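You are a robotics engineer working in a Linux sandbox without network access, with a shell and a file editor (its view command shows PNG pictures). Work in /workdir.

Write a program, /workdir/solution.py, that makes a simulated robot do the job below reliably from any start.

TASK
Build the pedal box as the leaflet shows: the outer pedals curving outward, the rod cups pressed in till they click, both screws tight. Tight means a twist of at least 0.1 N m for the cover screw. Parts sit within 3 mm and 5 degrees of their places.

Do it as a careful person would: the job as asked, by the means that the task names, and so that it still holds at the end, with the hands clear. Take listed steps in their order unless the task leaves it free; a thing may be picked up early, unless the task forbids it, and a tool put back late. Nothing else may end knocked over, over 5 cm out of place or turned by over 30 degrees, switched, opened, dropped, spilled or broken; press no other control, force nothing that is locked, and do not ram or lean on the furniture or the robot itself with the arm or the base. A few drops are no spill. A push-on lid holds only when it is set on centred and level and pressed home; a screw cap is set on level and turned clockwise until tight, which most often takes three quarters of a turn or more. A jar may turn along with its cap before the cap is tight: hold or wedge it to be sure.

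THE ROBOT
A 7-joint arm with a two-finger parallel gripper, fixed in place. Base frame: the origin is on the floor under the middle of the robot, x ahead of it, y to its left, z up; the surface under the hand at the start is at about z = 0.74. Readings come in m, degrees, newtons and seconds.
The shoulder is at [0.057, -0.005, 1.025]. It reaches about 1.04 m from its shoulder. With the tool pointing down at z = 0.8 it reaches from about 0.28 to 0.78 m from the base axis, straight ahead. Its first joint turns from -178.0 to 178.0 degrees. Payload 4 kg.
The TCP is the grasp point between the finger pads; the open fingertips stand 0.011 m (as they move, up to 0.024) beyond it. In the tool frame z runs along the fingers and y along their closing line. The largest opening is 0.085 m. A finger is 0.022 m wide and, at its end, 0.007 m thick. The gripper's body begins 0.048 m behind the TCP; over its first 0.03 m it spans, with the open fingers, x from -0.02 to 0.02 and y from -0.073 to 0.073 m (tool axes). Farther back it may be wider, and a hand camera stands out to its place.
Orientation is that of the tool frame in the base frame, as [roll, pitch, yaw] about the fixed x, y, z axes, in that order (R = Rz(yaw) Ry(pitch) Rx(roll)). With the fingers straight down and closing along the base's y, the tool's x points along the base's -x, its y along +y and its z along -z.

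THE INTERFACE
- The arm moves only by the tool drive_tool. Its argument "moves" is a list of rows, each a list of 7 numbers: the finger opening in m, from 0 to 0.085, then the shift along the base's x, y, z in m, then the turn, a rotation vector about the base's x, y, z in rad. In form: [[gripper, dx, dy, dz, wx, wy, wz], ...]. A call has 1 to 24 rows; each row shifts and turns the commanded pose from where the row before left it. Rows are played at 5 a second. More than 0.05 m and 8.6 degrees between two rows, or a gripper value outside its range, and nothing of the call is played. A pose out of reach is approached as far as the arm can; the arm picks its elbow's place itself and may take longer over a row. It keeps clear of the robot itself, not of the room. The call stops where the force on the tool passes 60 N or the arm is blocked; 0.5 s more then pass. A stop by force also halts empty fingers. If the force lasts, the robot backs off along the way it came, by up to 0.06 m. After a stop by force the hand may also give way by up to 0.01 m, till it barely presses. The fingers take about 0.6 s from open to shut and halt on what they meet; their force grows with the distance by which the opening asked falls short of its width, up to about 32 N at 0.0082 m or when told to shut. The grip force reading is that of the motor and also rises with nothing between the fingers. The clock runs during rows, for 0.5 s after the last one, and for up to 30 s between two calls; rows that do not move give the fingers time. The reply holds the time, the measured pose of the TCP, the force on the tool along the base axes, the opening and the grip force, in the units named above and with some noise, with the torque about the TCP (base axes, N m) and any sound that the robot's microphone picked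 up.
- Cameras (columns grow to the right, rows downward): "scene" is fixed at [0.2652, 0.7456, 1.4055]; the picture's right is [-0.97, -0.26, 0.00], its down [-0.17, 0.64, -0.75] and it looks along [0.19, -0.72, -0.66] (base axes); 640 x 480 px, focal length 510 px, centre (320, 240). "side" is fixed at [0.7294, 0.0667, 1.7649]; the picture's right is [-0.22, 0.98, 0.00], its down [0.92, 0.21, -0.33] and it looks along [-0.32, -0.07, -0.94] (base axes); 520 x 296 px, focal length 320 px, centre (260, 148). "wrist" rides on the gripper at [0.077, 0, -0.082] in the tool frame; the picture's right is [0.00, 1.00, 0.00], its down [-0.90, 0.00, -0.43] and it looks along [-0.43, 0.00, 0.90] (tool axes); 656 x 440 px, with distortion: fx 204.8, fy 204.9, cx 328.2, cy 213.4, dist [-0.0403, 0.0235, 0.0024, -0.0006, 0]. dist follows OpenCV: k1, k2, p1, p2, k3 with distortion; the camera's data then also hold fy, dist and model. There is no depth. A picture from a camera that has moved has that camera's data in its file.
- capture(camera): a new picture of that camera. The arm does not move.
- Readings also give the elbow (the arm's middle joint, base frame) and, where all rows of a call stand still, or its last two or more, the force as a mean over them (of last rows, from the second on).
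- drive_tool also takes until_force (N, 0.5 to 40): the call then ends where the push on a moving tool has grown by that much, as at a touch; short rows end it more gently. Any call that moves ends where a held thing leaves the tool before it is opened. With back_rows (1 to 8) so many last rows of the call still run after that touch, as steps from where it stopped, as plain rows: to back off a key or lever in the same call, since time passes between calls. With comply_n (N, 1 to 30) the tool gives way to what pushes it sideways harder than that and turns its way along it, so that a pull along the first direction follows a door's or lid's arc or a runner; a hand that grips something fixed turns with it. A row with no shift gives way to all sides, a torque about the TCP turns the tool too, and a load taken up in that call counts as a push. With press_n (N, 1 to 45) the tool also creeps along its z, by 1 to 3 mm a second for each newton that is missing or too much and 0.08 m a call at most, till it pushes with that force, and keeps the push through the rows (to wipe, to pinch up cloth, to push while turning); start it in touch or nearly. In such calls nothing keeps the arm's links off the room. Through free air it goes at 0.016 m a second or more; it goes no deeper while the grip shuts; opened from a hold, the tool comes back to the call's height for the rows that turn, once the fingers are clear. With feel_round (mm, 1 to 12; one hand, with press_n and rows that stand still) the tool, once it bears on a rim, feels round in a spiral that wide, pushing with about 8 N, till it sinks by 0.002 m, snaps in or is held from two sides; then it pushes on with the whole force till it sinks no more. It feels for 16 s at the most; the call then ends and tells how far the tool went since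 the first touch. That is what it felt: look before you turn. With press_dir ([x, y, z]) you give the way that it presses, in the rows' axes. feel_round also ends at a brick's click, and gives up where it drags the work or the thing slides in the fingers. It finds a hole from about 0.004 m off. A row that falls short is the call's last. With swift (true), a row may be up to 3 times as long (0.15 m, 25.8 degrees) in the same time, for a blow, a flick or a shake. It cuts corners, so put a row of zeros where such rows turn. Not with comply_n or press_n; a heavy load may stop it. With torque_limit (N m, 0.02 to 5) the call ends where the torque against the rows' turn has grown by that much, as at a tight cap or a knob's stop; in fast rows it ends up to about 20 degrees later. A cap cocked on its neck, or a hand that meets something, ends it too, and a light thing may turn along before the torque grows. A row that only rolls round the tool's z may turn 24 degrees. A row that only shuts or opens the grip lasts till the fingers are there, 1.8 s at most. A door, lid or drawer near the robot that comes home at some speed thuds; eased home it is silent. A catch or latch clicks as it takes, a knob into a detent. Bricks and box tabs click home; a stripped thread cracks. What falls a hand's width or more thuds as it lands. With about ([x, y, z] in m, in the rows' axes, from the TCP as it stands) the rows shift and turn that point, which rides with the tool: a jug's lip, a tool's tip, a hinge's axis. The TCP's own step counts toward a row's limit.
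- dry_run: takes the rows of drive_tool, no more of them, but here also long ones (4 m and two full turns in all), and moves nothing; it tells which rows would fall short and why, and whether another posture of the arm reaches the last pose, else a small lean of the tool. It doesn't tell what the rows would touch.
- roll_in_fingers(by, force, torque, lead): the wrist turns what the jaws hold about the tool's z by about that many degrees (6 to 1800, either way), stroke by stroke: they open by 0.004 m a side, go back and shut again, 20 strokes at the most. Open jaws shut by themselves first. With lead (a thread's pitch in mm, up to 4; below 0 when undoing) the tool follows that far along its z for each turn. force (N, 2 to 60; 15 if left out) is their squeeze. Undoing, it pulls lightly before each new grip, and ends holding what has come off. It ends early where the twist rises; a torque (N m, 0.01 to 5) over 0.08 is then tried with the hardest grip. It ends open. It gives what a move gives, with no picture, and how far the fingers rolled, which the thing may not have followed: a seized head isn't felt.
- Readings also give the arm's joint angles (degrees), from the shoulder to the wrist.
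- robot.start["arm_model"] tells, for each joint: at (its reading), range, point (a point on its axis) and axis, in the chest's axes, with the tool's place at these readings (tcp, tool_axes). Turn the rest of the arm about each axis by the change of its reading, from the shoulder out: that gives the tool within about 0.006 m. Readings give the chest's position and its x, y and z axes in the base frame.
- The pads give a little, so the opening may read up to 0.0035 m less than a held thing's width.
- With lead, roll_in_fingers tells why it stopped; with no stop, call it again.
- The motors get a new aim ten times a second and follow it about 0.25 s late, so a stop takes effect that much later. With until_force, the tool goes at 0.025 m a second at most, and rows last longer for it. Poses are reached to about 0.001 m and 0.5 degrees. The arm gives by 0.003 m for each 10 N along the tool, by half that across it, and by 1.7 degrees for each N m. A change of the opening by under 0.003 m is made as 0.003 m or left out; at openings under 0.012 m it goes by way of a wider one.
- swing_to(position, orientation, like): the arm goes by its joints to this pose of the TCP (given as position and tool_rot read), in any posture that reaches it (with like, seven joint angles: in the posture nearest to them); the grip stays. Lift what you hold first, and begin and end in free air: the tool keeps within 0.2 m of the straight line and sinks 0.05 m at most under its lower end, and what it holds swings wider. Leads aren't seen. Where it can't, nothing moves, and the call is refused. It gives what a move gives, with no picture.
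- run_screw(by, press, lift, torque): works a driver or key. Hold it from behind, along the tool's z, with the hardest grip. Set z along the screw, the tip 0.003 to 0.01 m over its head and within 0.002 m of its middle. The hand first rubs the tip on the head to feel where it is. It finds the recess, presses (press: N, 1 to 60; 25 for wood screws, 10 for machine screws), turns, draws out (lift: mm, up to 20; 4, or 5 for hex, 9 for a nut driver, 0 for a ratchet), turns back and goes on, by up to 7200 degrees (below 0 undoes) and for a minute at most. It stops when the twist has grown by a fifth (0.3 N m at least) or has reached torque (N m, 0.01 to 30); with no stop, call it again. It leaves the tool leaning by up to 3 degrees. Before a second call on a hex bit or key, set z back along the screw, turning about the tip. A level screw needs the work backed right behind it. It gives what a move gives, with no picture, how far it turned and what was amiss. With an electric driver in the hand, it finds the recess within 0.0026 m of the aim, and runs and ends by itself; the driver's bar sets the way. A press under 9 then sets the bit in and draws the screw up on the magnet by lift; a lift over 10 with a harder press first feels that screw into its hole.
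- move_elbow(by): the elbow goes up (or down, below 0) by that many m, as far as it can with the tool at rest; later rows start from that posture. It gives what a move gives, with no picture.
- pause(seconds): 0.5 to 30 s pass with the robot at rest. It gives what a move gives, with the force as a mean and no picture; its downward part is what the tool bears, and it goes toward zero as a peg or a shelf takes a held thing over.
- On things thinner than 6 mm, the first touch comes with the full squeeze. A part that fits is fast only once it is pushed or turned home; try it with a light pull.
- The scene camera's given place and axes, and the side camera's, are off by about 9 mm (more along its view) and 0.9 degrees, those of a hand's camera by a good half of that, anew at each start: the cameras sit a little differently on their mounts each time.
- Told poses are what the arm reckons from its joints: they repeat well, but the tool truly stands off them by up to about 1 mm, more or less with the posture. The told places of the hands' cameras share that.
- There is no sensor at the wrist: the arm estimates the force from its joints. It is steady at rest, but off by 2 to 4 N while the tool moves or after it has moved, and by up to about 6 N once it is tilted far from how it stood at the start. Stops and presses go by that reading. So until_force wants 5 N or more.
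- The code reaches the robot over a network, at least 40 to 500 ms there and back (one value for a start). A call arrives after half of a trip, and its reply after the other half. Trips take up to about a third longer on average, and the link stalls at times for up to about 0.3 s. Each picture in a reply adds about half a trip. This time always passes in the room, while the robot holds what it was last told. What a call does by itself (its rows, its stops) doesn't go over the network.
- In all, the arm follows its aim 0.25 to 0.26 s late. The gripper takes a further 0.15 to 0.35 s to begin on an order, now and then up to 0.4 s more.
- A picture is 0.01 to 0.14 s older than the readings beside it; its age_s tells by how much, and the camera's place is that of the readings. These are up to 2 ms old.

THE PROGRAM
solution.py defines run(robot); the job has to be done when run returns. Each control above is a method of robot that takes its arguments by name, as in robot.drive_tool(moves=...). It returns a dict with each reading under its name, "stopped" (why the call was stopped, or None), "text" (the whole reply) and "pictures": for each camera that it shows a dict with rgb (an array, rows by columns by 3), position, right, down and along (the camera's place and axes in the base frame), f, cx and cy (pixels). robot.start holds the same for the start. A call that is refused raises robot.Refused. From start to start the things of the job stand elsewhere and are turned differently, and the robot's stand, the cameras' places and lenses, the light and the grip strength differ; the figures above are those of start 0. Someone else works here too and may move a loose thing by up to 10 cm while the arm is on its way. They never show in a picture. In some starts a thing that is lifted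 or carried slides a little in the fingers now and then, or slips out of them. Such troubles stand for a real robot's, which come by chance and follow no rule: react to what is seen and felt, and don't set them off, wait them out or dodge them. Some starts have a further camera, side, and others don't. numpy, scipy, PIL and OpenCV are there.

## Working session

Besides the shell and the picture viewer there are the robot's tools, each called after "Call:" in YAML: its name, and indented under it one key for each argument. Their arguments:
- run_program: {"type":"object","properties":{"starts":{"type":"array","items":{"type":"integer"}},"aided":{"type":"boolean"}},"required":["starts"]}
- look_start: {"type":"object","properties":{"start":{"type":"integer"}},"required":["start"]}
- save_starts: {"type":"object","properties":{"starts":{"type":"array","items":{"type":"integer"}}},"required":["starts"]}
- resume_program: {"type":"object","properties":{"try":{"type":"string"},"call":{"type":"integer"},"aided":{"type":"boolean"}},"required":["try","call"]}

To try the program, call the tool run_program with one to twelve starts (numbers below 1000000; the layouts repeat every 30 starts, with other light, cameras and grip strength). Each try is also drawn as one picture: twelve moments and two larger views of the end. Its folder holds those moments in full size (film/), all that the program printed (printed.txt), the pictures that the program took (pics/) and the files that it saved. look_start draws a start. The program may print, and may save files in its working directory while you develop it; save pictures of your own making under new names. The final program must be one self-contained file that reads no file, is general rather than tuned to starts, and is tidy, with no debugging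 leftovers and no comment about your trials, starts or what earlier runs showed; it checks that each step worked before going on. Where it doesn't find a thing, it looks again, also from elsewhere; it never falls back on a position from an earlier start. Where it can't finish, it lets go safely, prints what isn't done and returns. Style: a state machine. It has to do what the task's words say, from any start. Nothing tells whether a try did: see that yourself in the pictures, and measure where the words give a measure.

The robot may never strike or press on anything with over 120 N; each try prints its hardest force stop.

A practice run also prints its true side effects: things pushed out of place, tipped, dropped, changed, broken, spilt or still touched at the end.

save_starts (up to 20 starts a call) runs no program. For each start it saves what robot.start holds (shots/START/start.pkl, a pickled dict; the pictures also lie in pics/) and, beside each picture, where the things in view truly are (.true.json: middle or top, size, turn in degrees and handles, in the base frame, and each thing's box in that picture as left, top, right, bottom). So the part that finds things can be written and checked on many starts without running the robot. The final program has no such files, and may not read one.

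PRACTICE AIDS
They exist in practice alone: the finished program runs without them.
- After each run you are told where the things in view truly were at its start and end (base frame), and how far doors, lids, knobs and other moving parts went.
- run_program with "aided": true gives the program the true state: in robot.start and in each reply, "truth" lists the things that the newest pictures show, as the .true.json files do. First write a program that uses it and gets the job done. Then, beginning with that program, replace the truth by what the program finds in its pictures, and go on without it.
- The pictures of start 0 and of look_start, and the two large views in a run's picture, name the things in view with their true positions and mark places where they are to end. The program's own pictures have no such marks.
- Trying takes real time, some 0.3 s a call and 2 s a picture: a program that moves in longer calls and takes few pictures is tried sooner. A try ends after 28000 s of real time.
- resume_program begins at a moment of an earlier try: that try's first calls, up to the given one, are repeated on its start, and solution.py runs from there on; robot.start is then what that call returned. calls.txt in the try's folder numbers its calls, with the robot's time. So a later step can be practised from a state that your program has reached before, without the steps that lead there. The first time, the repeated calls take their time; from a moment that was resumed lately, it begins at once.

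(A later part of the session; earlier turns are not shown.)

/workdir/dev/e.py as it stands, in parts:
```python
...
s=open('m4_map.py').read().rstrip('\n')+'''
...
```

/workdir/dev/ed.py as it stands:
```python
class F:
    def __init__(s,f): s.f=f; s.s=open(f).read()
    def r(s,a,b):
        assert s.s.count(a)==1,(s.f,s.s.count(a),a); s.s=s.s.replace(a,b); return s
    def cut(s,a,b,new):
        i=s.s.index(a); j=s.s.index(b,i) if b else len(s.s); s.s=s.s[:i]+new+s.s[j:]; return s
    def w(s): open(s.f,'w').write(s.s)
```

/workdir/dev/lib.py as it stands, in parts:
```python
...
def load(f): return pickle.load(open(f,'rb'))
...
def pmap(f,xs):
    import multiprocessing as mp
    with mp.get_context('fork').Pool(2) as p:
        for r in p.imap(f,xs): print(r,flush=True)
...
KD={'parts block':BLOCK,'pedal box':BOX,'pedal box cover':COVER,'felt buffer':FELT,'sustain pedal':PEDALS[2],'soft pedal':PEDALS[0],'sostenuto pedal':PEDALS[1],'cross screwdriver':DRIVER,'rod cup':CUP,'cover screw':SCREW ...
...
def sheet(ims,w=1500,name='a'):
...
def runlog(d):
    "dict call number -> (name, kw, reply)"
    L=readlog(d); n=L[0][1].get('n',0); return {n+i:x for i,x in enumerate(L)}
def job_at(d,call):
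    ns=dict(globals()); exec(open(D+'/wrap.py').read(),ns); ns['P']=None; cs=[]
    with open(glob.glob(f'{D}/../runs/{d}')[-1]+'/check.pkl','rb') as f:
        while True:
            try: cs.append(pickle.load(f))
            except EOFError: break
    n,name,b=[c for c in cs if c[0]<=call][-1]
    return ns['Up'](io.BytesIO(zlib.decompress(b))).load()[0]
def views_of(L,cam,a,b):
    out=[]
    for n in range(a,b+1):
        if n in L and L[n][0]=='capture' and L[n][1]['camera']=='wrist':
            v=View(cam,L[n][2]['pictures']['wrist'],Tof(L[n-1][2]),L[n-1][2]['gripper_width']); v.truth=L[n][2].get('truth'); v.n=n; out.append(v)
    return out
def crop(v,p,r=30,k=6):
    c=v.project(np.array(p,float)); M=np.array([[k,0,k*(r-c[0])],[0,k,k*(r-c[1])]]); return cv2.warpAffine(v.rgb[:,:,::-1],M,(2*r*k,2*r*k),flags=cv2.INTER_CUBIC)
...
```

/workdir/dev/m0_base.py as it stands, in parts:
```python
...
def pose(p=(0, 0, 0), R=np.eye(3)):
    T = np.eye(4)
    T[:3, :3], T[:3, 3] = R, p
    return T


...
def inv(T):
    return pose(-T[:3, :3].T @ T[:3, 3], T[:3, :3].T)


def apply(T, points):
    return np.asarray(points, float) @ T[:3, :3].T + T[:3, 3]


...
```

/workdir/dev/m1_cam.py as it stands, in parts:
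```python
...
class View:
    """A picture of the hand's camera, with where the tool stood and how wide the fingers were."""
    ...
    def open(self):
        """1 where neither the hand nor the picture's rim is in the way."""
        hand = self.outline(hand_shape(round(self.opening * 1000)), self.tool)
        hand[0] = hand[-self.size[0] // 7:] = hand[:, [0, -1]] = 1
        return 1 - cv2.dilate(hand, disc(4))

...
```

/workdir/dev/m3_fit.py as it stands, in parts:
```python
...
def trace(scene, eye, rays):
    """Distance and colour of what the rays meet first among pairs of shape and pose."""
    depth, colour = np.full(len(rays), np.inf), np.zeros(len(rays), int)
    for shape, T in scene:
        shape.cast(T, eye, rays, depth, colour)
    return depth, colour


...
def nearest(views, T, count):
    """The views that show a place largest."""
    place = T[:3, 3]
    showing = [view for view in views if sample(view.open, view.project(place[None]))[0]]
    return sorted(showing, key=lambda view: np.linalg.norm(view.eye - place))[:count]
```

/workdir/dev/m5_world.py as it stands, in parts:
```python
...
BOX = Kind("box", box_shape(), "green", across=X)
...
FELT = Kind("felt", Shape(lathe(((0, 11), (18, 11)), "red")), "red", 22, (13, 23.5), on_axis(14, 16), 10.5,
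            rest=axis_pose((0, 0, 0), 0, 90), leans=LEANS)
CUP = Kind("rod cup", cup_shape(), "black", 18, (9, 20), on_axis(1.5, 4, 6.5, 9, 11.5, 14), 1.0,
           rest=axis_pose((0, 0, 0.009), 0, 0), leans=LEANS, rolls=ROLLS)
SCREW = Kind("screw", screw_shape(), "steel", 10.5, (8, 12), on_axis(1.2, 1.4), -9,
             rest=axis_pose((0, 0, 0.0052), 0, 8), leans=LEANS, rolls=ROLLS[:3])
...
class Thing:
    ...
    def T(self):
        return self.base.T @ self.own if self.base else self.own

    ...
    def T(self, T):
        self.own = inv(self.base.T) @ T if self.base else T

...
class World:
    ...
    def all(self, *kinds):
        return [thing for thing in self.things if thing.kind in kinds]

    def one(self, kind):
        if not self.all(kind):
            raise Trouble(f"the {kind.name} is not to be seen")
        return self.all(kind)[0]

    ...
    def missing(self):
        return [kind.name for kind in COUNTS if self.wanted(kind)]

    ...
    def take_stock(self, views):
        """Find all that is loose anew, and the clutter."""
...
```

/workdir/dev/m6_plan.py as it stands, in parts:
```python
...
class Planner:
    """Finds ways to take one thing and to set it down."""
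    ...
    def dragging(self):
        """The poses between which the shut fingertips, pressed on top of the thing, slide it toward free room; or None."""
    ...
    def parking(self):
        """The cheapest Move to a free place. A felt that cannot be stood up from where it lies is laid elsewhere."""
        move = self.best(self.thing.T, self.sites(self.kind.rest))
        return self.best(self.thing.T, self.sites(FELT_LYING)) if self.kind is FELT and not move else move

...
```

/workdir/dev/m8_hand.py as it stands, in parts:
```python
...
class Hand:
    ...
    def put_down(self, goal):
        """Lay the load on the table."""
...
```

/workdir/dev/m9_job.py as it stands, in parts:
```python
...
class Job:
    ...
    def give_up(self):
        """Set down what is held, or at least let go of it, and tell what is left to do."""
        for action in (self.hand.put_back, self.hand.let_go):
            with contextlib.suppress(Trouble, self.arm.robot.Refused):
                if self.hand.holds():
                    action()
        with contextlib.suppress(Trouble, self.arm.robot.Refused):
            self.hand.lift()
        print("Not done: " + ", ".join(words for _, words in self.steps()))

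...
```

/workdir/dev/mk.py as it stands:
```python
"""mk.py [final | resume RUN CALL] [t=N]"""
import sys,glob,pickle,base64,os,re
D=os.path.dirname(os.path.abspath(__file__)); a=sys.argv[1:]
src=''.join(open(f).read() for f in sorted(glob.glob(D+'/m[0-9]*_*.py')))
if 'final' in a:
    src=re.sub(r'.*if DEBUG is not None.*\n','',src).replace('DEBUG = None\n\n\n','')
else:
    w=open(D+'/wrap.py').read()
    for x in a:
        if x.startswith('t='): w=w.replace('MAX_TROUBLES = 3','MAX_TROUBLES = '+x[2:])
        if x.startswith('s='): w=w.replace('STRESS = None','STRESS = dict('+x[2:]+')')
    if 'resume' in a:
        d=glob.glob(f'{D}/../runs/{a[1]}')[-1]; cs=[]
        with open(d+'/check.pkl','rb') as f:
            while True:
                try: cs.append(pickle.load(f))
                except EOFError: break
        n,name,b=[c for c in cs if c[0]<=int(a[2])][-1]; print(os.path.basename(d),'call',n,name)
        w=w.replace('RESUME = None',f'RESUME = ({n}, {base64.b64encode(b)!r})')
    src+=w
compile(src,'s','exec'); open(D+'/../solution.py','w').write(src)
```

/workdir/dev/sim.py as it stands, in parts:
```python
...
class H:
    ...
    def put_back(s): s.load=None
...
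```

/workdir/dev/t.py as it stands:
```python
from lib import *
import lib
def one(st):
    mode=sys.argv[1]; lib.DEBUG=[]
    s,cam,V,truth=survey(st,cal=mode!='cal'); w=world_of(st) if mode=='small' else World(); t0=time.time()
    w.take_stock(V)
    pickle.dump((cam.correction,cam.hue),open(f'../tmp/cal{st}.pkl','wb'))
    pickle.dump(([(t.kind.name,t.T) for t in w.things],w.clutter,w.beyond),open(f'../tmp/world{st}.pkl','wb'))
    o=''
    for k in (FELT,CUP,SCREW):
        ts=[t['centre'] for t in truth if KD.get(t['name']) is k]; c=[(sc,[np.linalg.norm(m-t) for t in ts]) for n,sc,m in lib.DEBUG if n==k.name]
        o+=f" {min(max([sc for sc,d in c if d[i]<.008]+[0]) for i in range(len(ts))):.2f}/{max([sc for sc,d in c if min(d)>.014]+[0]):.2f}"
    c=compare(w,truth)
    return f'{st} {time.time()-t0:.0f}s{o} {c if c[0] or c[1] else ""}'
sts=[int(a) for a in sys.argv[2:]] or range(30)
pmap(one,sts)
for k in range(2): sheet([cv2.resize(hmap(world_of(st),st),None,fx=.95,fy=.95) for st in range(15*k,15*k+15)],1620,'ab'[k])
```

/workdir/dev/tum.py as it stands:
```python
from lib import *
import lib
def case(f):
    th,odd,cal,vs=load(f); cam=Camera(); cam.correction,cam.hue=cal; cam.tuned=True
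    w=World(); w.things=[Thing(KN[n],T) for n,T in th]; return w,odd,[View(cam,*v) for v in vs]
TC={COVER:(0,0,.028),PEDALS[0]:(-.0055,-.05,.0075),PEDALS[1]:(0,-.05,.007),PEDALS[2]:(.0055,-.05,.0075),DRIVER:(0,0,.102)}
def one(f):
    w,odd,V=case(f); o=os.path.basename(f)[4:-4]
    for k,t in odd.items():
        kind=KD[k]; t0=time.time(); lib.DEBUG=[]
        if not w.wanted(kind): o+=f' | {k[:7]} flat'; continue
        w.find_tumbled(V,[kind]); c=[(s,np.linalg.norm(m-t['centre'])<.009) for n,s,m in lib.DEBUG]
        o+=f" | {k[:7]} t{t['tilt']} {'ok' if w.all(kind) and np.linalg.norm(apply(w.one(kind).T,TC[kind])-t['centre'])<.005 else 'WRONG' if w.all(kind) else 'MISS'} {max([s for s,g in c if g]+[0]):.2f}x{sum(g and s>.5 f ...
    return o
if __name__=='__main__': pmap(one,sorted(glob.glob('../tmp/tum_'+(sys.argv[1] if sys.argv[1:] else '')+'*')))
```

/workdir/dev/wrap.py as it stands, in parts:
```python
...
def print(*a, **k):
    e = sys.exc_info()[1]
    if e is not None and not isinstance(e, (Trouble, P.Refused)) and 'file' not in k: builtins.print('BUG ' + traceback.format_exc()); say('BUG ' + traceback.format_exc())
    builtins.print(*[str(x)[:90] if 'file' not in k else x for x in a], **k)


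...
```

```bash
cd /workdir/dev; sed -i 's/contextlib.suppress(Trouble, self.arm.robot.Refused)/contextlib.suppress(Exception)/' m9_job.py; cat sim.py
```

```text
from lib import *
def yl(T): return f'{round(heading(T[:3,1])-90)%360},{round(math.degrees(math.asin(-T[2,0])))}'+(f',r{round(math.degrees(math.asin(T[2,1])))}' if abs(T[2,1])>.03 else '')
class R: start=load('../shots/0/start.pkl')
class S(Job):
    def park(s,m,th=()):
        if not m: raise Trouble('stuck '+str(''))
        s.out.append(f'{"PS"[int(m.grip.price>8.6)]}{m.thing.kind.name[:4]}:{m.taking:.0f}'+(f'({yl(m.grasp)})' if m.taking>7 else '')); m.thing.T=m.goal; s.world.homes.setdefault(m.thing.kind,m.grip.held)
        if len(s.out)>24: raise Trouble('loop')
        return s.next_step
    def build_in(s,m,base,seat):
        s.out.append(f'{m.thing.kind.name[:4]}:{m.taking:.0f}/{m.cost-m.taking:.0f}'+(f'({yl(m.grasp)})' if m.taking>7 else '')); m.thing.build_in(base,seat,pose((base.T@seat)[:3,3],m.goal[:3,:3]))
    def finish(s): pass
    def run_down(s):
        for t in s.world.all(SCREW): t.run_down=bool(t.base)
        return s.next_step
class H:
    load=None
    def __init__(s,j): s.j=j
    def take(s,m):
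        s.load=m; s.j.world.homes.setdefault(DRIVER,m.grip.held); s.j.out.append(f'drv:{m.taking:.0f}/{m.cost-m.taking:.0f}({yl(m.grasp)})')
    def tighten(s,t):
        a,p=Planner(s.j.world,s.j.arm,s.load.thing).strokes(t.T[:3,3],s.load.hold); s.j.out.append(f'{a[0][2]}+{a[1][2]}:{p:.0f}'); t.tight=True
    def put_back(s): s.load=None
def one(st):
    j=S(R); j.world=world_of(st); j.out=[]; j.hand=H(j); t0=time.time(); state=j.next_step
    if os.environ.get('DRV'):
        w=j.world; b=w.one(BOX); c=w.one(COVER); c.build_in(b,COVER_SEAT,b.T@COVER_SEAT)
        for k,se in zip(PEDALS,PEDAL_SEATS): w.one(k).build_in(b,se,b.T@se)
        for t,se in zip(w.all(FELT),FELT_SEATS): t.build_in(b,se,b.T@se)
        for t,k in zip(w.all(CUP),PEDALS): t.build_in(w.one(k),CUP_SEAT,w.one(k).T@CUP_SEAT)
        for t,se in zip(w.all(SCREW),SCREW_SEATS): t.build_in(c,se,c.T@se)
    try:
        while state: state=state()
    except Trouble as e: j.out.append(f'TROUBLE {state.__name__} {e}')
    pickle.dump(([(t.kind.name,t.T) for t in j.world.things],j.world.clutter,j.world.beyond),open(f'../tmp/worldend{st}.pkl','wb'))
    cv2.imwrite(f'../tmp/sim{st}.png',hmap(j.world,st))
    return f'{st} {time.time()-t0:.0f}s '+' '.join(j.out)
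if __name__=='__main__': pmap(one,[int(a) for a in sys.argv[1:]] or range(30))
```

```bash
cd /workdir/dev; python - <<'E'
from ed import F
F('sim.py').r("    def put_back(s): s.load=None\n","    def put_down(s,g): s.j.out.append('own' if g is s.load.grip.held else 'home'); s.load.thing.T=g; s.load=None\n").w()
E
python t.py small | grep -E '\[' ; python sim.py > ../tmp/sim.txt 2>&1; awk '{o=$1" "$2; for(i=3;i<=NF;i++) if($i ~ /^(P|S|T|drv|own|home)/) o=o" "$i; print o}' ../tmp/sim.txt | cut -c1-150
```

```text
17 7s 0.72/0.18 0.49/0.17 0.50/0.25 (['sustain pedal [-3, 0, 0]'], [])
0 18s Pfelt:1 Pcove:0 Prod Prod Pscre:7(180,0) drv:0/1(265,-52) home
1 14s Prod Prod Pscre:2 drv:9/1(270,-51,r10) home
2 16s Prod Prod Pscre:0 Pscre:2 drv:0/4(263,-52) home
3 17s Prod Prod Prod Pscre:1 Pscre:1 drv:0/3(276,-52) home
4 14s Pscre:1 Prod Pscre:1 drv:0/2(254,-52) home
5 19s Prod Prod Prod Pscre:1 Pscre:8(116,0) drv:0/4(269,-52) home
6 19s Prod Prod Pscre:1 Pscre:2 Sscre:9(291,0,r18) drv:0/2(310,-56) own Pscre:0
7 16s Pscre:4 Prod Prod Pscre:0 drv:0/3(273,-52) home
8 18s Prod Prod Prod Pscre:1 Pscre:1 drv:2/4(278,-46) home
9 19s Pcove:0 Prod Prod Srod Pscre:1 Pscre:1 drv:0/3(259,-52) home
10 17s Prod Pscre:1 Prod Pscre:4 drv:0/2(268,-52) home
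11 15s Prod Prod Pscre:1 drv:0/2(260,-52) home
12 18s Prod Prod Prod Pscre:1 Pscre:2 drv:0/3(273,-52) home
13 21s Prod Prod Srod Pscre:0 Pscre:1 drv:0/1(270,-52) home
14 13s Pcove:0 Prod Prod Pscre:1 drv:0/3(261,-52) home
15 15s Prod Prod Pscre:1 drv:0/2(271,-52) home
16 15s Pscre:1 Prod Pscre:1 drv:4/3(256,-46) home
17 17s Prod Prod Sscre:13(239,0) Pscre:0 drv:2/3(274,-52) home
18 15s Pfelt:0 Prod Prod Pscre:0 Pscre:3 drv:0/2(264,-52) home
19 15s Prod Pscre:1 Prod Pscre:1 drv:2/4(271,-46) home
20 20s Prod Psust:0 Prod Prod Pscre:1 Pscre:0 drv:0/2(260,-56) own Pscre:0
21 24s Prod Pscre:2 Prod Prod Pscre:1 drv:9/2(269,-55,r10) home
22 20s Pfelt:0 Pfelt:0 Pscre:1 Prod Srod Prod Pscre:1 drv:1/4(270,-52) home
23 17s Pfelt:0 Pcove:1 Prod Prod Pscre:1 drv:0/3(278,-52) home
24 18s Pfelt:2 Prod Srod Pscre:2 drv:0/3(267,-52) home
25 18s Pcove:0 Prod Prod Pscre:0 drv:0/2(275,-52) home
26 12s Pfelt:0 Prod Pscre:4 drv:5/6(265,-46) home
27 15s Pfelt:0 Pcove:1 Prod Pscre:1 Pscre:2 drv:0/2(270,-52) home
28 14s Prod Prod Pscre:1 Sscre:11(300,35) drv:1/4(267,-52) home
29 19s Prod Pscre:1 Prod Pscre:1 drv:2/1(273,-52) home
```

```bash
cd /workdir/dev
python mk.py t=14 s=screwdriver=2,cup=2,screw=2,felt=2
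```

```text
(no output)
```

Call:
run_program:
  starts: [152,153,154,155,156,157]
  aided: true

```text
start 152: the program ran to its end; ended at 2077 s after 1181 calls; force stops 0; side effects: none; picture: runs/038_start152/film.png
truly, at the start (base frame, m): pedal box middle [0.583, 0.066, 0.772], turned -91.0 degrees; felt buffer middle [0.461, -0.007, 0.749], turned 38.0 degrees; soft pedal middle [0.546, 0.427, 0.748], turned -93.0 degrees; felt buffer middle [0.656, -0.253, 0.749], turned -144.0 degrees; sostenuto pedal middle [0.541, 0.252, 0.747], turned -90.0 degrees; felt buffer middle [0.547, -0.269, 0.749], turned -76.0 degrees; sustain pedal middle [0.519, 0.311, 0.748], turned -90.0 degrees; pedal box cover middle [0.508, -0.15, 0.768], turned -3.0 degrees; rod cup middle [0.57, 0.285, 0.749], turned 105.0 degrees; rod cup middle [0.704, -0.124, 0.749], turned -101.0 degrees; rod cup middle [0.684, 0.244, 0.752], turned -3.0 degrees; cover screw middle [0.715, -0.07, 0.744], turned 167.0 degrees; cover screw middle [0.761, 0.163, 0.744], turned 169.0 degrees; hammer head middle [0.482, 0.538, 0.778], turned -180.0 degrees; hammer head middle [0.526, 0.538, 0.778], turned -180.0 degrees; hammer head middle [0.57, 0.538, 0.778], turned 180.0 degrees
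truly, at the end (base frame, m): pedal box middle [0.583, 0.066, 0.772], turned -91.0 degrees; felt buffer middle [0.539, 0.137, 0.759], turned -159.0 degrees; soft pedal middle [0.546, 0.427, 0.748], turned -93.0 degrees; felt buffer middle [0.536, 0.07, 0.763], turned -119.0 degrees; sostenuto pedal middle [0.541, 0.252, 0.747], turned -90.0 degrees; felt buffer middle [0.408, 0.377, 0.749], turned -109.0 degrees; sustain pedal middle [0.519, 0.311, 0.748], turned -90.0 degrees; pedal box cover middle [0.508, -0.15, 0.768], turned -3.0 degrees; rod cup middle [0.57, 0.285, 0.749], turned 105.0 degrees; rod cup middle [0.704, -0.124, 0.749], turned -101.0 degrees; rod cup middle [0.684, 0.244, 0.752], turned -3.0 degrees; cover screw middle [0.715, -0.07, 0.744], turned 167.0 degrees; cover screw middle [0.761, 0.163, 0.744], turned 169.0 degrees; hammer head middle [0.482, 0.538, 0.778], turned -180.0 degrees; hammer head middle [0.526, 0.538, 0.778], turned -180.0 degrees; hammer head middle [0.57, 0.538, 0.778], turned 180.0 degrees
fit_felt: the felt has slipped out of the fingers
fit_felt: the felt has slipped out of the fingers
fit_felt: the fingers did not close on the felt
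Not done: 2 felts to fit, 3 pedals to fit, 3 rod cups to press in, 1 cover to put on, 2 sc

start 153: the program ran to its end; ended at 3360 s after 1812 calls; force stops 0; side effects: none; picture: runs/038_start153/film.png
truly, at the start (base frame, m): pedal box middle [0.549, 0.07, 0.772], turned -91.0 degrees; felt buffer middle [0.646, -0.155, 0.749], turned 15.0 degrees; soft pedal middle [0.476, 0.407, 0.748], turned -80.0 degrees; felt buffer middle [0.705, -0.038, 0.749], turned -180.0 degrees; sostenuto pedal middle [0.45, 0.252, 0.747], turned -90.0 degrees; felt buffer middle [0.391, -0.119, 0.749], turned 10.0 degrees; sustain pedal middle [0.466, 0.339, 0.748], turned -80.0 degrees; pedal box cover middle [0.451, -0.235, 0.768], turned 170.0 degrees; rod cup middle [0.408, 0.143, 0.749], turned -61.0 degrees; rod cup middle [0.584, 0.39, 0.749], turned -76.0 degrees; rod cup middle [0.689, -0.229, 0.749], turned -131.0 degrees; cover screw middle [0.617, 0.237, 0.744], turned -48.0 degrees; cover screw middle [0.672, -0.09, 0.744], turned -89.0 degrees; hammer head middle [0.432, 0.539, 0.778], turned -180.0 degrees; hammer head middle [0.476, 0.539, 0.778], turned -180.0 degrees; hammer head middle [0.52, 0.539, 0.778], turned -180.0 degrees
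truly, at the end (base frame, m): pedal box middle [0.549, 0.07, 0.772], turned -91.0 degrees; felt buffer middle [0.504, 0.001, 0.759], turned -137.0 degrees; soft pedal middle [0.499, 0.146, 0.775], turned -91.0 degrees; felt buffer middle [0.504, 0.07, 0.759], turned 129.0 degrees; sostenuto pedal middle [0.498, 0.071, 0.775], turned -90.0 degrees; felt buffer middle [0.505, 0.141, 0.759], turned 173.0 degrees; sustain pedal middle [0.498, -0.004, 0.775], turned -91.0 degrees; pedal box cover middle [0.529, 0.071, 0.824], turned -91.0 degrees; rod cup middle [0.606, 0.139, 0.786], turned 109.0 degrees; rod cup middle [0.605, 0.071, 0.786], turned -160.0 degrees; rod cup middle [0.605, -0.001, 0.786], turned -51.0 degrees; cover screw middle [0.518, 0.126, 0.824], turned 76.0 degrees; parts block middle [0.658, 0.08, 0.751], turned -90.0 degrees; cross screwdriver middle [0.679, 0.312, 0.755], turned 97.0 degrees; leaflet middle [0.873, 0.159, 0.873], turned -88.0 degrees
fit_felt: the felt has slipped out of the fingers
fit_felt: the felt has slipped out of the fingers
fit_cup: the rod cup has slipped out of the fingers
fit_cup: the rod cup has slipped out of the fingers
fit_screw: the screw has slipped out of the fingers
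fit_screw: not seen: screw
fit_screw: not seen: screw
fit_screw: not seen: screw
fit_screw: not seen: screw
fit_screw: not seen: screw
Not done: 1 screws to set in, 1 screws to tighten

start 154: the program ran to its end; ended at 1974 s after 995 calls; force stops 0; side effects: none; picture: runs/038_start154/film.png
truly, at the start (base frame, m): pedal box middle [0.542, 0.16, 0.772], turned -89.0 degrees; felt buffer middle [0.409, 0.213, 0.749], turned -93.0 degrees; soft pedal middle [0.476, 0.511, 0.748], turned -75.0 degrees; felt buffer middle [0.687, 0.01, 0.749], turned -166.0 degrees; sostenuto pedal middle [0.472, 0.346, 0.747], turned -88.0 degrees; felt buffer middle [0.657, -0.052, 0.749], turned 97.0 degrees; sustain pedal middle [0.469, 0.411, 0.748], turned -90.0 degrees; pedal box cover middle [0.483, -0.07, 0.768], turned 12.0 degrees; rod cup middle [0.61, 0.383, 0.752], turned -88.0 degrees; rod cup middle [0.675, -0.031, 0.749], turned -34.0 degrees; rod cup middle [0.669, -0.126, 0.749], turned -56.0 degrees; cover screw middle [0.396, 0.113, 0.744], turned 127.0 degrees; cover screw middle [0.722, 0.104, 0.744], turned -2.0 degrees; yellow plug middle [0.509, -0.279, 0.747], turned 0.0 degrees; red plug middle [0.47, -0.273, 0.747], turned 0.0 degrees; black plug middle [0.392, -0.261, 0.747], turned 0.0 degrees
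truly, at the end (base frame, m): pedal box middle [0.542, 0.16, 0.772], turned -89.0 degrees; felt buffer middle [0.359, 0.561, 0.749], turned -114.0 degrees; soft pedal middle [0.476, 0.511, 0.748], turned -75.0 degrees; felt buffer middle [0.727, 0.082, 0.749], turned 88.0 degrees; sostenuto pedal middle [0.472, 0.346, 0.747], turned -88.0 degrees; felt buffer middle [0.493, 0.242, 0.765], turned -115.0 degrees; sustain pedal middle [0.469, 0.411, 0.748], turned -90.0 degrees; pedal box cover middle [0.483, -0.07, 0.768], turned 12.0 degrees; rod cup middle [0.61, 0.383, 0.752], turned -88.0 degrees; rod cup middle [0.675, -0.031, 0.749], turned -34.0 degrees; rod cup middle [0.669, -0.126, 0.749], turned -56.0 degrees; cover screw middle [0.396, 0.113, 0.744], turned 127.0 degrees; cover screw middle [0.722, 0.104, 0.744], turned -2.0 degrees; hammer head middle [0.432, 0.639, 0.778], turned -180.0 degrees; hammer head middle [0.476, 0.639, 0.778], turned -180.0 degrees; hammer head middle [0.52, 0.639, 0.778], turned -180.0 degrees
fit_felt: the felt has slipped out of the fingers
fit_felt: the felt has slipped out of the fingers
fit_felt: the fingers did not close on the felt
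Not done: 3 felts to fit, 3 pedals to fit, 3 rod cups to press in, 1 cover to put on, 2 sc

start 155: the program ran to its end; ended at 3074 s after 1910 calls; force stops 0; side effects: none; picture: runs/038_start155/film.png
truly, at the start (base frame, m): pedal box middle [0.593, 0.108, 0.772], turned -94.0 degrees; felt buffer middle [0.727, -0.039, 0.749], turned 78.0 degrees; soft pedal middle [0.549, 0.456, 0.748], turned -78.0 degrees; felt buffer middle [0.754, 0.099, 0.749], turned -1.0 degrees; sostenuto pedal middle [0.511, 0.287, 0.747], turned -88.0 degrees; felt buffer middle [0.722, -0.193, 0.749], turned 153.0 degrees; sustain pedal middle [0.519, 0.361, 0.748], turned -90.0 degrees; pedal box cover middle [0.512, -0.13, 0.768], turned -7.0 degrees; rod cup middle [0.775, -0.06, 0.749], turned -77.0 degrees; rod cup middle [0.474, 0.193, 0.749], turned -72.0 degrees; rod cup middle [0.776, -0.025, 0.749], turned 171.0 degrees; cover screw middle [0.691, -0.098, 0.744], turned 156.0 degrees; cover screw middle [0.754, 0.045, 0.744], turned -127.0 degrees; cross screwdriver middle [0.72, 0.388, 0.755], turned 89.0 degrees; hammer head middle [0.482, 0.589, 0.778], turned -180.0 degrees; hammer head middle [0.526, 0.589, 0.778], turned -180.0 degrees
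truly, at the end (base frame, m): pedal box middle [0.593, 0.108, 0.772], turned -94.0 degrees; felt buffer middle [0.552, 0.181, 0.759], turned 31.0 degrees; soft pedal middle [0.547, 0.187, 0.775], turned -94.0 degrees; felt buffer middle [0.548, 0.111, 0.759], turned -124.0 degrees; sostenuto pedal middle [0.542, 0.112, 0.775], turned -94.0 degrees; felt buffer middle [0.543, 0.042, 0.759], turned 72.0 degrees; sustain pedal middle [0.537, 0.036, 0.775], turned -93.0 degrees; pedal box cover middle [0.573, 0.11, 0.824], turned 86.0 degrees; rod cup middle [0.653, 0.174, 0.786], turned -54.0 degrees; rod cup middle [0.649, 0.105, 0.786], turned 95.0 degrees; rod cup middle [0.644, 0.035, 0.786], turned 106.0 degrees; cover screw middle [0.592, 0.162, 0.824], turned 77.0 degrees; parts block middle [0.708, 0.13, 0.751], turned -90.0 degrees; cross screwdriver middle [0.72, 0.388, 0.755], turned 89.0 degrees; leaflet middle [0.913, 0.029, 0.873], turned -93.0 degrees; red plug middle [0.52, -0.323, 0.747], turned 0.0 degrees
fit_felt: the felt has slipped out of the fingers
fit_felt: the felt has slipped out of the fingers
fit_cup: the rod cup has slipped out of the fingers
fit_cup: the rod cup has slipped out of the fingers
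fit_screw: the screw has slipped out of the fingers
fit_screw: the screw has slipped out of the fingers
fit_screw: not seen: screw
fit_screw: not seen: screw
fit_screw: not seen: screw
fit_screw: not seen: screw
fit_screw: not seen: screw
Not done: 2 screws to set in

start 156: the program ran to its end; ended at 4010 s after 2212 calls; force stops 0; side effects: pd driver is still touched; picture: runs/038_start156/film.png
truly, at the start (base frame, m): pedal box middle [0.594, 0.144, 0.772], turned -94.0 degrees; felt buffer middle [0.405, 0.204, 0.749], turned -177.0 degrees; soft pedal middle [0.507, 0.494, 0.748], turned -85.0 degrees; felt buffer middle [0.716, -0.095, 0.749], turned -98.0 degrees; sostenuto pedal middle [0.541, 0.338, 0.747], turned -95.0 degrees; felt buffer middle [0.444, 0.149, 0.749], turned -169.0 degrees; sustain pedal middle [0.519, 0.411, 0.748], turned -90.0 degrees; pedal box cover middle [0.547, -0.087, 0.768], turned -179.0 degrees; rod cup middle [0.627, 0.506, 0.763], turned 36.0 degrees; rod cup middle [0.472, 0.245, 0.749], turned 51.0 degrees; rod cup middle [0.777, 0.027, 0.749], turned 69.0 degrees; cover screw middle [0.78, 0.213, 0.744], turned 73.0 degrees; cover screw middle [0.749, -0.048, 0.744], turned 69.0 degrees
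truly, at the end (base frame, m): pedal box middle [0.595, 0.144, 0.772], turned -94.0 degrees; felt buffer middle [0.55, 0.147, 0.759], turned -49.0 degrees; soft pedal middle [0.549, 0.223, 0.775], turned -95.0 degrees; felt buffer middle [0.545, 0.077, 0.759], turned -22.0 degrees; sostenuto pedal middle [0.544, 0.148, 0.775], turned -94.0 degrees; felt buffer middle [0.554, 0.217, 0.759], turned -8.0 degrees; sustain pedal middle [0.539, 0.073, 0.775], turned -94.0 degrees; pedal box cover middle [0.575, 0.146, 0.824], turned -94.0 degrees; rod cup middle [0.651, 0.141, 0.786], turned 71.0 degrees; rod cup middle [0.655, 0.209, 0.786], turned 89.0 degrees; rod cup middle [0.646, 0.071, 0.786], turned 169.0 degrees; cover screw middle [0.567, 0.03, 0.803], turned -11.0 degrees; cover screw middle [0.582, 0.261, 0.803], turned -150.0 degrees; cross screwdriver middle [0.597, 0.26, 0.914], turned 42.0 degrees; parts block middle [0.708, 0.18, 0.751], turned -90.0 degrees; leaflet middle [0.924, 0.087, 0.873], turned -93.0 degrees
fit_felt: the felt has slipped out of the fingers
fit_felt: the felt has slipped out of the fingers
fit_felt: the felt is not where it was seen
fit_felt: the arm was stopped on its way (the held thing left the tool; the commanded pose
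fit_pedal: the rod cup has slipped out of the fingers
fit_cup: the arm was stopped on its way (the held thing left the tool; the commanded pose 
fit_cup: the rod cup has slipped out of the fingers
fit_screw: the screw has slipped out of the fingers
fit_screw: the screw has slipped out of the fingers
fit_screw: the screw has slipped out of the fingers
fit_screw: the fingers did not close on the screw
tighten: the arm was stopped on its way (the held thing left the tool; the commanded pose 
tighten: the screwdriver has slipped out of the fingers
tighten: the screwdriver has slipped out of the fingers
Not done: 1 screws to tighten, 1 screwdriver to put back

start 157: the program ran to its end; ended at 4063 s after 2411 calls; force stops 0; side effects: none; picture: runs/038_start157/film.png
truly, at the start (base frame, m): pedal box middle [0.535, 0.18, 0.772], turned -90.0 degrees; felt buffer middle [0.425, 0.126, 0.749], turned 105.0 degrees; soft pedal middle [0.5, 0.488, 0.748], turned -92.0 degrees; felt buffer middle [0.71, 0.026, 0.749], turned 90.0 degrees; sostenuto pedal middle [0.491, 0.352, 0.747], turned -90.0 degrees; felt buffer middle [0.47, -0.172, 0.749], turned 128.0 degrees; sustain pedal middle [0.469, 0.411, 0.748], turned -90.0 degrees; pedal box cover middle [0.513, -0.043, 0.768], turned 5.0 degrees; rod cup middle [0.438, 0.395, 0.749], turned 50.0 degrees; rod cup middle [0.727, 0.338, 0.749], turned 75.0 degrees; rod cup middle [0.465, 0.383, 0.749], turned -170.0 degrees; cover screw middle [0.68, -0.043, 0.744], turned -171.0 degrees; cover screw middle [0.416, 0.293, 0.744], turned 157.0 degrees
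truly, at the end (base frame, m): pedal box middle [0.535, 0.18, 0.772], turned -90.0 degrees; felt buffer middle [0.49, 0.18, 0.759], turned 105.0 degrees; soft pedal middle [0.484, 0.255, 0.775], turned -91.0 degrees; felt buffer middle [0.49, 0.25, 0.759], turned -120.0 degrees; sostenuto pedal middle [0.484, 0.18, 0.775], turned -91.0 degrees; felt buffer middle [0.49, 0.11, 0.759], turned 97.0 degrees; sustain pedal middle [0.484, 0.105, 0.775], turned -91.0 degrees; pedal box cover middle [0.515, 0.18, 0.824], turned 90.0 degrees; rod cup middle [0.591, 0.108, 0.786], turned -102.0 degrees; rod cup middle [0.591, 0.248, 0.786], turned -67.0 degrees; rod cup middle [0.591, 0.178, 0.786], turned 161.0 degrees; cover screw middle [0.459, 0.367, 0.752], turned -85.0 degrees; cover screw middle [0.599, 0.229, 0.771], turned -121.0 degrees; parts block middle [0.658, 0.18, 0.751], turned -90.0 degrees; red plug middle [0.47, -0.273, 0.747], turned 0.0 degrees; black plug middle [0.392, -0.261, 0.747], turned 0.0 degrees
fit_felt: the felt has slipped out of the fingers
fit_felt: the felt has slipped out of the fingers
fit_felt: the felt is not where it was seen
fit_felt: the felt is not where it was seen
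fit_cup: the rod cup has slipped out of the fingers
fit_cup: the rod cup has slipped out of the fingers
fit_cup: the arm was stopped on its way (the held thing left the tool; the commanded pose 
fit_screw: the screw has slipped out of the fingers
fit_screw: the screw has slipped out of the fingers
fit_screw: not seen: screw
fit_screw: not seen: screw
fit_screw: not seen: screw
fit_screw: not seen: screw
fit_screw: not seen: screw
Not done: 2 screws to set in
```

```bash
cd /workdir/dev
cat > v.py <<'E'
from lib import *
ims=[]
for s,name,p in ((152,'felt buffer',(.536,.07,.763)),(154,'felt buffer',(.493,.242,.765)),(153,'cover screw',(.518,.126,.824)),(155,'cover screw',(.592,.162,.824)),(157,'cover screw',(.459,.367,.752)),(157,'cover screw',(.599,.229,.771))):
    R=f'038_start{s}'; L=runlog(R); j=job_at(R,99999); N=max(L); V=views_of(L,j.arm.camera,N-70,N)
    c=min([t for v in V[-6:] for t in v.truth if t['name']==name]+[t for v in V for t in v.truth if t['name']==name],key=lambda t:math.dist(t['centre'],p)); print(s,c['tilt'],c['foot_top_z'],len(V),(apply(inv(j.world.one(BOX).T),p)*1000).round())
    ims+=[crop(v,p,36,3) for v in nearest(V,pose(p),4)]
sheet(ims,1760)
E
python v.py; tail -22 ../runs/038_start156/trace.txt | cut -c1-120;  for s in 152 154; do echo == $s; grep -E 'DROP|TROUBLE|TAKE|confirm|stock|DRAG|replan' ../runs/038_start$s/trace.txt | awk '/DROP/{f=1} f' | cut -c1-95 | awk 'NR>4 && NR<26'; done
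```

```text
152 117 [0.747, 0.779] 11 [ -4. -26.  23.]
154 0 [0.756, 0.774] 12 [-84. -27.  25.]
153 0 [0.812, 0.837] 20 [-55. -12.  84.]
155 0 [0.812, 0.837] 20 [-53.  16.  84.]
157 0 [0.74, 0.765] 20 [-187.  -56.   12.]
157 79 [0.762, 0.78] 20 [-49.  84.  31.]
[2074 3759s]   box 0.72 moved[0.6, -0.8] err[0, 0, 0] tilt0
[2077 3762s]   tip d[-2.3, 0.1, -1.3]
[2079 3766s] DROP screwdriver at [0.562, 0.257, 1.002]
[2080 3767s] TROUBLE the screwdriver has slipped out of the fingers
[2080 3767s] == recover
[2081 3768s] == survey
[2139 3853s] stock missing [] cpu 285
[2139 3853s] TAKE screwdriver at [0.698, 0.241, 0.789] (182,-25,0) c1/6
[2149 3890s]   confirm True moved[-0.1, 0.0, 0.1] up-0.38 err[2, 1, 3] tilt152
[2160 3908s]   load 0.59 d[0.2, -0.1, 0.1] r[0.2, -0.2, -0.1] err[3, 1, 3] tilt153
[2160 3908s]   took (182,-25,0) w33.1 c1
[2160 3908s]  down at [0.608, 0.304, 0.747]
[2168 3924s]   load 0.61 d[0.0, 0.0, 0.0] r[0.0, 0.0, 0.0] err[-2, 1, 4] tilt160
[2172 3932s]   lower 0.4 (320,-51,0) F[-0.3, -1.1, 2.6]
[2174 3936s] TAKE screwdriver at [0.53, 0.369, 0.752] (140,-56,0) c1/2
[2190 3967s]   confirm True moved[1.0, -1.7, -0.0] up0.06 err[-1, 0, 4] tilt157
[2199 3982s]   load 0.62 d[-0.3, 0.3, 0.3] r[-0.2, -0.1, 0.1] err[-1, 0, 3] tilt157
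[2199 3982s]   took (140,-56,0) w33.5 c0
[2210 4008s] DROP screwdriver at [0.584, 0.262, 1.004]
[2211 4009s] TROUBLE the screwdriver has slipped out of the fingers
[2211 4009s] == give_up
[2212 4010s] END cpu 291
== 152
[163 294s]   confirm True moved[0.5, -0.4, 0.0] up1.00 err[-1, 0, 0] tilt0
[178 321s] DROP felt at [0.43, 0.138, 0.854]
[179 322s] TROUBLE the felt has slipped out of the fingers
[239 410s] stock missing [] cpu 87
[239 410s] TAKE felt at [0.46, -0.007, 0.749] (15,0,0) c1/14
[250 442s]   confirm True moved[0.1, 0.0, 0.0] up1.00 err[-1, 0, 0] tilt0
[282 490s] TAKE felt at [0.429, 0.138, 0.749] (165,10,0) c0/1
[291 506s]   confirm True moved[0.0, 0.3, 0.0] up1.00 err[0, 0, 0] tilt0
[309 536s] TAKE felt at [0.408, 0.376, 0.749] (180,10,0) c0/0
[318 554s]   confirm True moved[1.0, -0.1, 0.0] up1.00 err[-1, 0, 0] tilt0
[336 583s] TAKE felt at [0.408, 0.376, 0.749] (180,10,0) c0/0
[346 600s]   confirm True moved[1.0, 0.2, 0.0] up1.00 err[-1, -1, 0] tilt0
[364 632s] TAKE felt at [0.408, 0.376, 0.749] (225,10,0) c0/0
[373 649s]   confirm True moved[0.7, -0.2, 0.0] up1.00 err[0, 0, 0] tilt0
[391 679s] TAKE felt at [0.408, 0.376, 0.749] (240,10,0) c0/0
[400 696s]   confirm True moved[0.2, 1.3, 0.0] up1.00 err[-1, -1, 0] tilt0
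[418 727s] TAKE felt at [0.408, 0.376, 0.749] (270,10,0) c0/0
[427 744s]   confirm True moved[-0.2, 0.6, 0.0] up1.00 err[0, 0, 0] tilt0
[445 773s] TAKE felt at [0.408, 0.376, 0.749] (285,10,0) c0/0
[454 790s]   confirm True moved[-0.8, 0.4, 0.0] up1.00 err[0, -1, 0] tilt0
[472 819s] TAKE felt at [0.408, 0.376, 0.749] (315,10,0) c0/0
== 154
[159 312s]   confirm True moved[0.1, -0.2, 0.0] up1.00 err[0, 0, 0] tilt0
[178 344s] TAKE felt at [0.696, 0.032, 0.749] (60,0,0) c0/0
[187 365s]   confirm True moved[-0.1, -0.7, 0.0] up1.00 err[-1, -1, 0] tilt0
[205 399s] TAKE felt at [0.696, 0.032, 0.749] (45,10,0) c0/0
[214 420s]   confirm True moved[-1.4, -0.4, 0.0] up1.00 err[0, 0, 0] tilt0
[233 456s] TAKE felt at [0.696, 0.032, 0.749] (105,10,0) c0/0
[242 477s]   confirm True moved[0.0, 0.7, 0.0] up1.00 err[-1, 0, 0] tilt0
[261 513s] TAKE felt at [0.696, 0.032, 0.749] (135,-10,0) c0/0
[271 537s]   confirm True moved[-0.4, -0.7, 0.0] up1.00 err[0, -1, 0] tilt0
[289 570s] TAKE felt at [0.696, 0.032, 0.749] (135,-20,0) c0/0
[298 591s]   confirm True moved[0.8, -0.9, 0.0] up1.00 err[0, 0, 0] tilt0
[319 634s] TAKE felt at [0.696, 0.032, 0.749] (15,10,0) c0/0
[334 664s]   confirm True moved[-0.9, -1.0, 0.0] up1.00 err[-1, 0, 0] tilt0
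[358 715s] TAKE felt at [0.696, 0.032, 0.749] (180,-10,0) c0/0
[369 742s]   confirm True moved[-0.3, -0.8, 0.0] up1.00 err[0, -1, 0] tilt0
[387 773s] TAKE felt at [0.696, 0.032, 0.749] (180,-10,0) c0/0
[396 794s]   confirm True moved[0.6, 0.1, 0.0] up1.00 err[0, 0, 0] tilt0
[408 818s] DROP felt at [0.686, 0.025, 0.849]
[409 819s] TROUBLE the felt has slipped out of the fingers
[468 912s] stock missing [] cpu 181
[468 912s] TAKE felt at [0.692, 0.025, 0.749] (225,-10,0) c1/0
```

View /workdir/tmp/a.png

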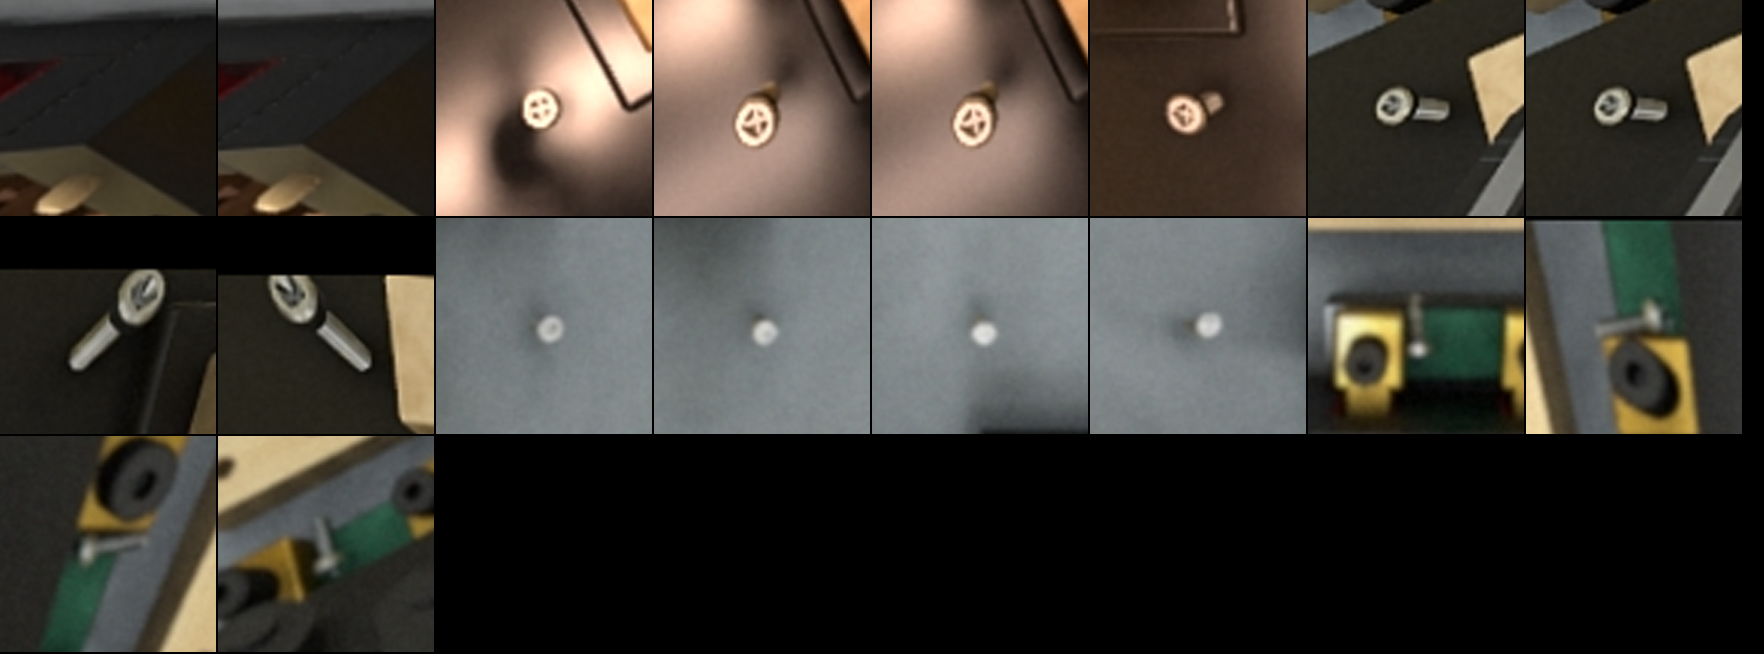

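```bash
cd /workdir/dev; cat > sm.py <<'E'
"sm.py make RUNGLOBS | sm.py [prefix]: small things in odd places"
from lib import *
import re,lib
def make(d):
    R=os.path.basename(d); L=runlog(R); out=[]; seen={}
    for n in [int(x) for x in re.findall(r'\[(\d+) \d+s\] stock',open(d+'/trace.txt').read())][1:]:
        j=job_at(R,n-1); V=views_of(L,j.arm.camera,n-62,n)[-17:]; w=j.world
        ts={(t['name'],tuple(np.round(t['centre'],3))):t for v in V[1:] for t in v.truth if KD.get(t['name']) in (FELT,CUP,SCREW)}
        odd=[t for t in ts.values() if t['centre'][2]>{FELT:.7525,CUP:.765,SCREW:.7465}[KD[t['name']]] and all(np.linalg.norm(o.middle-t['centre'])>.005 for o in w.things if o.base)]
        key=str(sorted((t['name'],np.round(t['centre'],2).tolist()) for t in odd)); seen[key]=seen.get(key,0)+1
        if not odd or seen[key]>2: continue
        pickle.dump((R,n,odd,[(L[v.n][2]['pictures']['wrist'],v.tool,v.opening) for v in V]),open(f'../tmp/sm_{R[:3]}_{R[9:]}_{n}.pkl','wb')); out.append(n)
    return R,out
def case(f):
    R,n,odd,vs=load(f); j=job_at(R,n-1); j.stuck=[]; return j,odd,[View(j.arm.camera,*v) for v in vs]
def one(f):
    j,odd,V=case(f); w=j.world; lib.DEBUG=[]; t0=time.time(); w.take_stock(V); o=os.path.basename(f)[3:-4]
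    for t in odd:
        k=KD[t['name']]; th=min(w.all(k),key=lambda x:np.linalg.norm(x.middle-t['centre']),default=None); e=np.linalg.norm(th.middle-t['centre']) if th else 9
        sc=max([s for n,s,m in lib.DEBUG if n==k.name and np.linalg.norm(m-t['centre'])<.008]+[0])
        o+=f" | {k.name} z{t['centre'][2]} t{t['tilt']} s{sc:.2f} "
        if e>.008: o+='MISS'; continue
        o+=f"e{e*1000:.0f} t{math.degrees(math.acos(th.T[2,2])):.0f} "
        if th.base: o+='seated'; continue
        p=Planner(w,j.arm,th); m=p.parking(); o+=f'park{m.taking:.0f}' if m else 'drag' if p.dragging() else 'STUCK'
    return o+f' {w.missing() or ""}'
if __name__=='__main__':
    if sys.argv[1:2]==['make']: pmap(make,[d for g in sys.argv[2:] for d in sorted(glob.glob('../runs/'+g)) if os.path.exists(d+'/trace.txt')])
    else: pmap(one,sorted(f for p in sys.argv[1:] or [''] for f in glob.glob('../tmp/sm_'+p+'*')))
E
python sm.py make '038*' '034*' '032*' '029*' | grep -v '\[\]'; python sm.py
```

```text
('038_start152', [149, 239])
('038_start153', [145, 735, 1154, 1214])
('038_start154', [149, 468])
('038_start155', [609, 749, 1183, 1243, 1362, 1422])
('038_start156', [144, 980])
('038_start157', [204, 362, 1222, 1682, 1742, 1863, 1923])
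('034_start132', [215])
('034_start136', [306])
('034_start138', [1065, 1141])
('032_start23', [191])
('029_start5', [432])
029_5_432 | rod cup z0.791 t64 s0.54 e1 t63 park2 
032_23_191 | felt z0.759 t0 s1.08 e3 t5 park3 
034_132_215 | felt z0.765 t0 s0.98 e1 t0 park0 
034_136_306 | felt z0.759 t0 s1.06 e2 t7 park6 
034_138_1065 | screw z0.816 t83 s0.00 MISS 
034_138_1141 | screw z0.816 t83 s0.65 e2 t82 park3 
038_152_149 | felt z0.763 t117 s0.77 e1 t65 STUCK 
038_152_239 | felt z0.763 t117 s0.76 e3 t52 STUCK 
038_153_1154 | screw z0.824 t0 s0.00 MISS ['screw']
038_153_1214 | screw z0.824 t0 s0.00 MISS ['screw']
038_153_145 | felt z0.805 t0 s1.07 e1 t0 park1 
038_153_735 | rod cup z0.794 t0 s0.79 e0 t0 park3 
038_154_149 | felt z0.765 t0 s0.83 e1 t0 STUCK 
038_154_468 | felt z0.765 t0 s0.99 e1 t0 STUCK 
038_155_1183 | screw z0.824 t0 s0.00 MISS ['screw']
038_155_1243 | screw z0.824 t0 s0.00 MISS ['screw']
038_155_1362 | screw z0.824 t0 s0.00 MISS | screw z0.771 t82 s0.00 MISS ['screw']
038_155_1422 | screw z0.824 t0 s0.00 MISS | screw z0.771 t82 s0.00 MISS ['screw']
038_155_609 | rod cup z0.794 t0 s0.39 e5 t165 park6 
038_155_749 | rod cup z0.774 t0 s0.81 e1 t0 park1 
038_156_144 | felt z0.763 t117 s0.81 e5 t8 park7 
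038_156_980 | rod cup z0.808 t0 s0.78 e1 t0 park0 
038_157_1222 | rod cup z0.794 t0 s0.60 e0 t0 park0 
038_157_1682 | screw z0.771 t79 s0.00 MISS ['screw']
038_157_1742 | screw z0.771 t79 s0.00 MISS ['screw']
038_157_1863 | screw z0.752 t0 s0.23 MISS | screw z0.771 t79 s0.00 MISS ['screw']
038_157_1923 | screw z0.752 t0 s0.20 MISS | screw z0.771 t79 s0.00 MISS ['screw']
038_157_204 | felt z0.765 t0 s1.10 e2 t0 park7 
038_157_362 | felt z0.763 t63 s0.75 e4 t17 park3 
```

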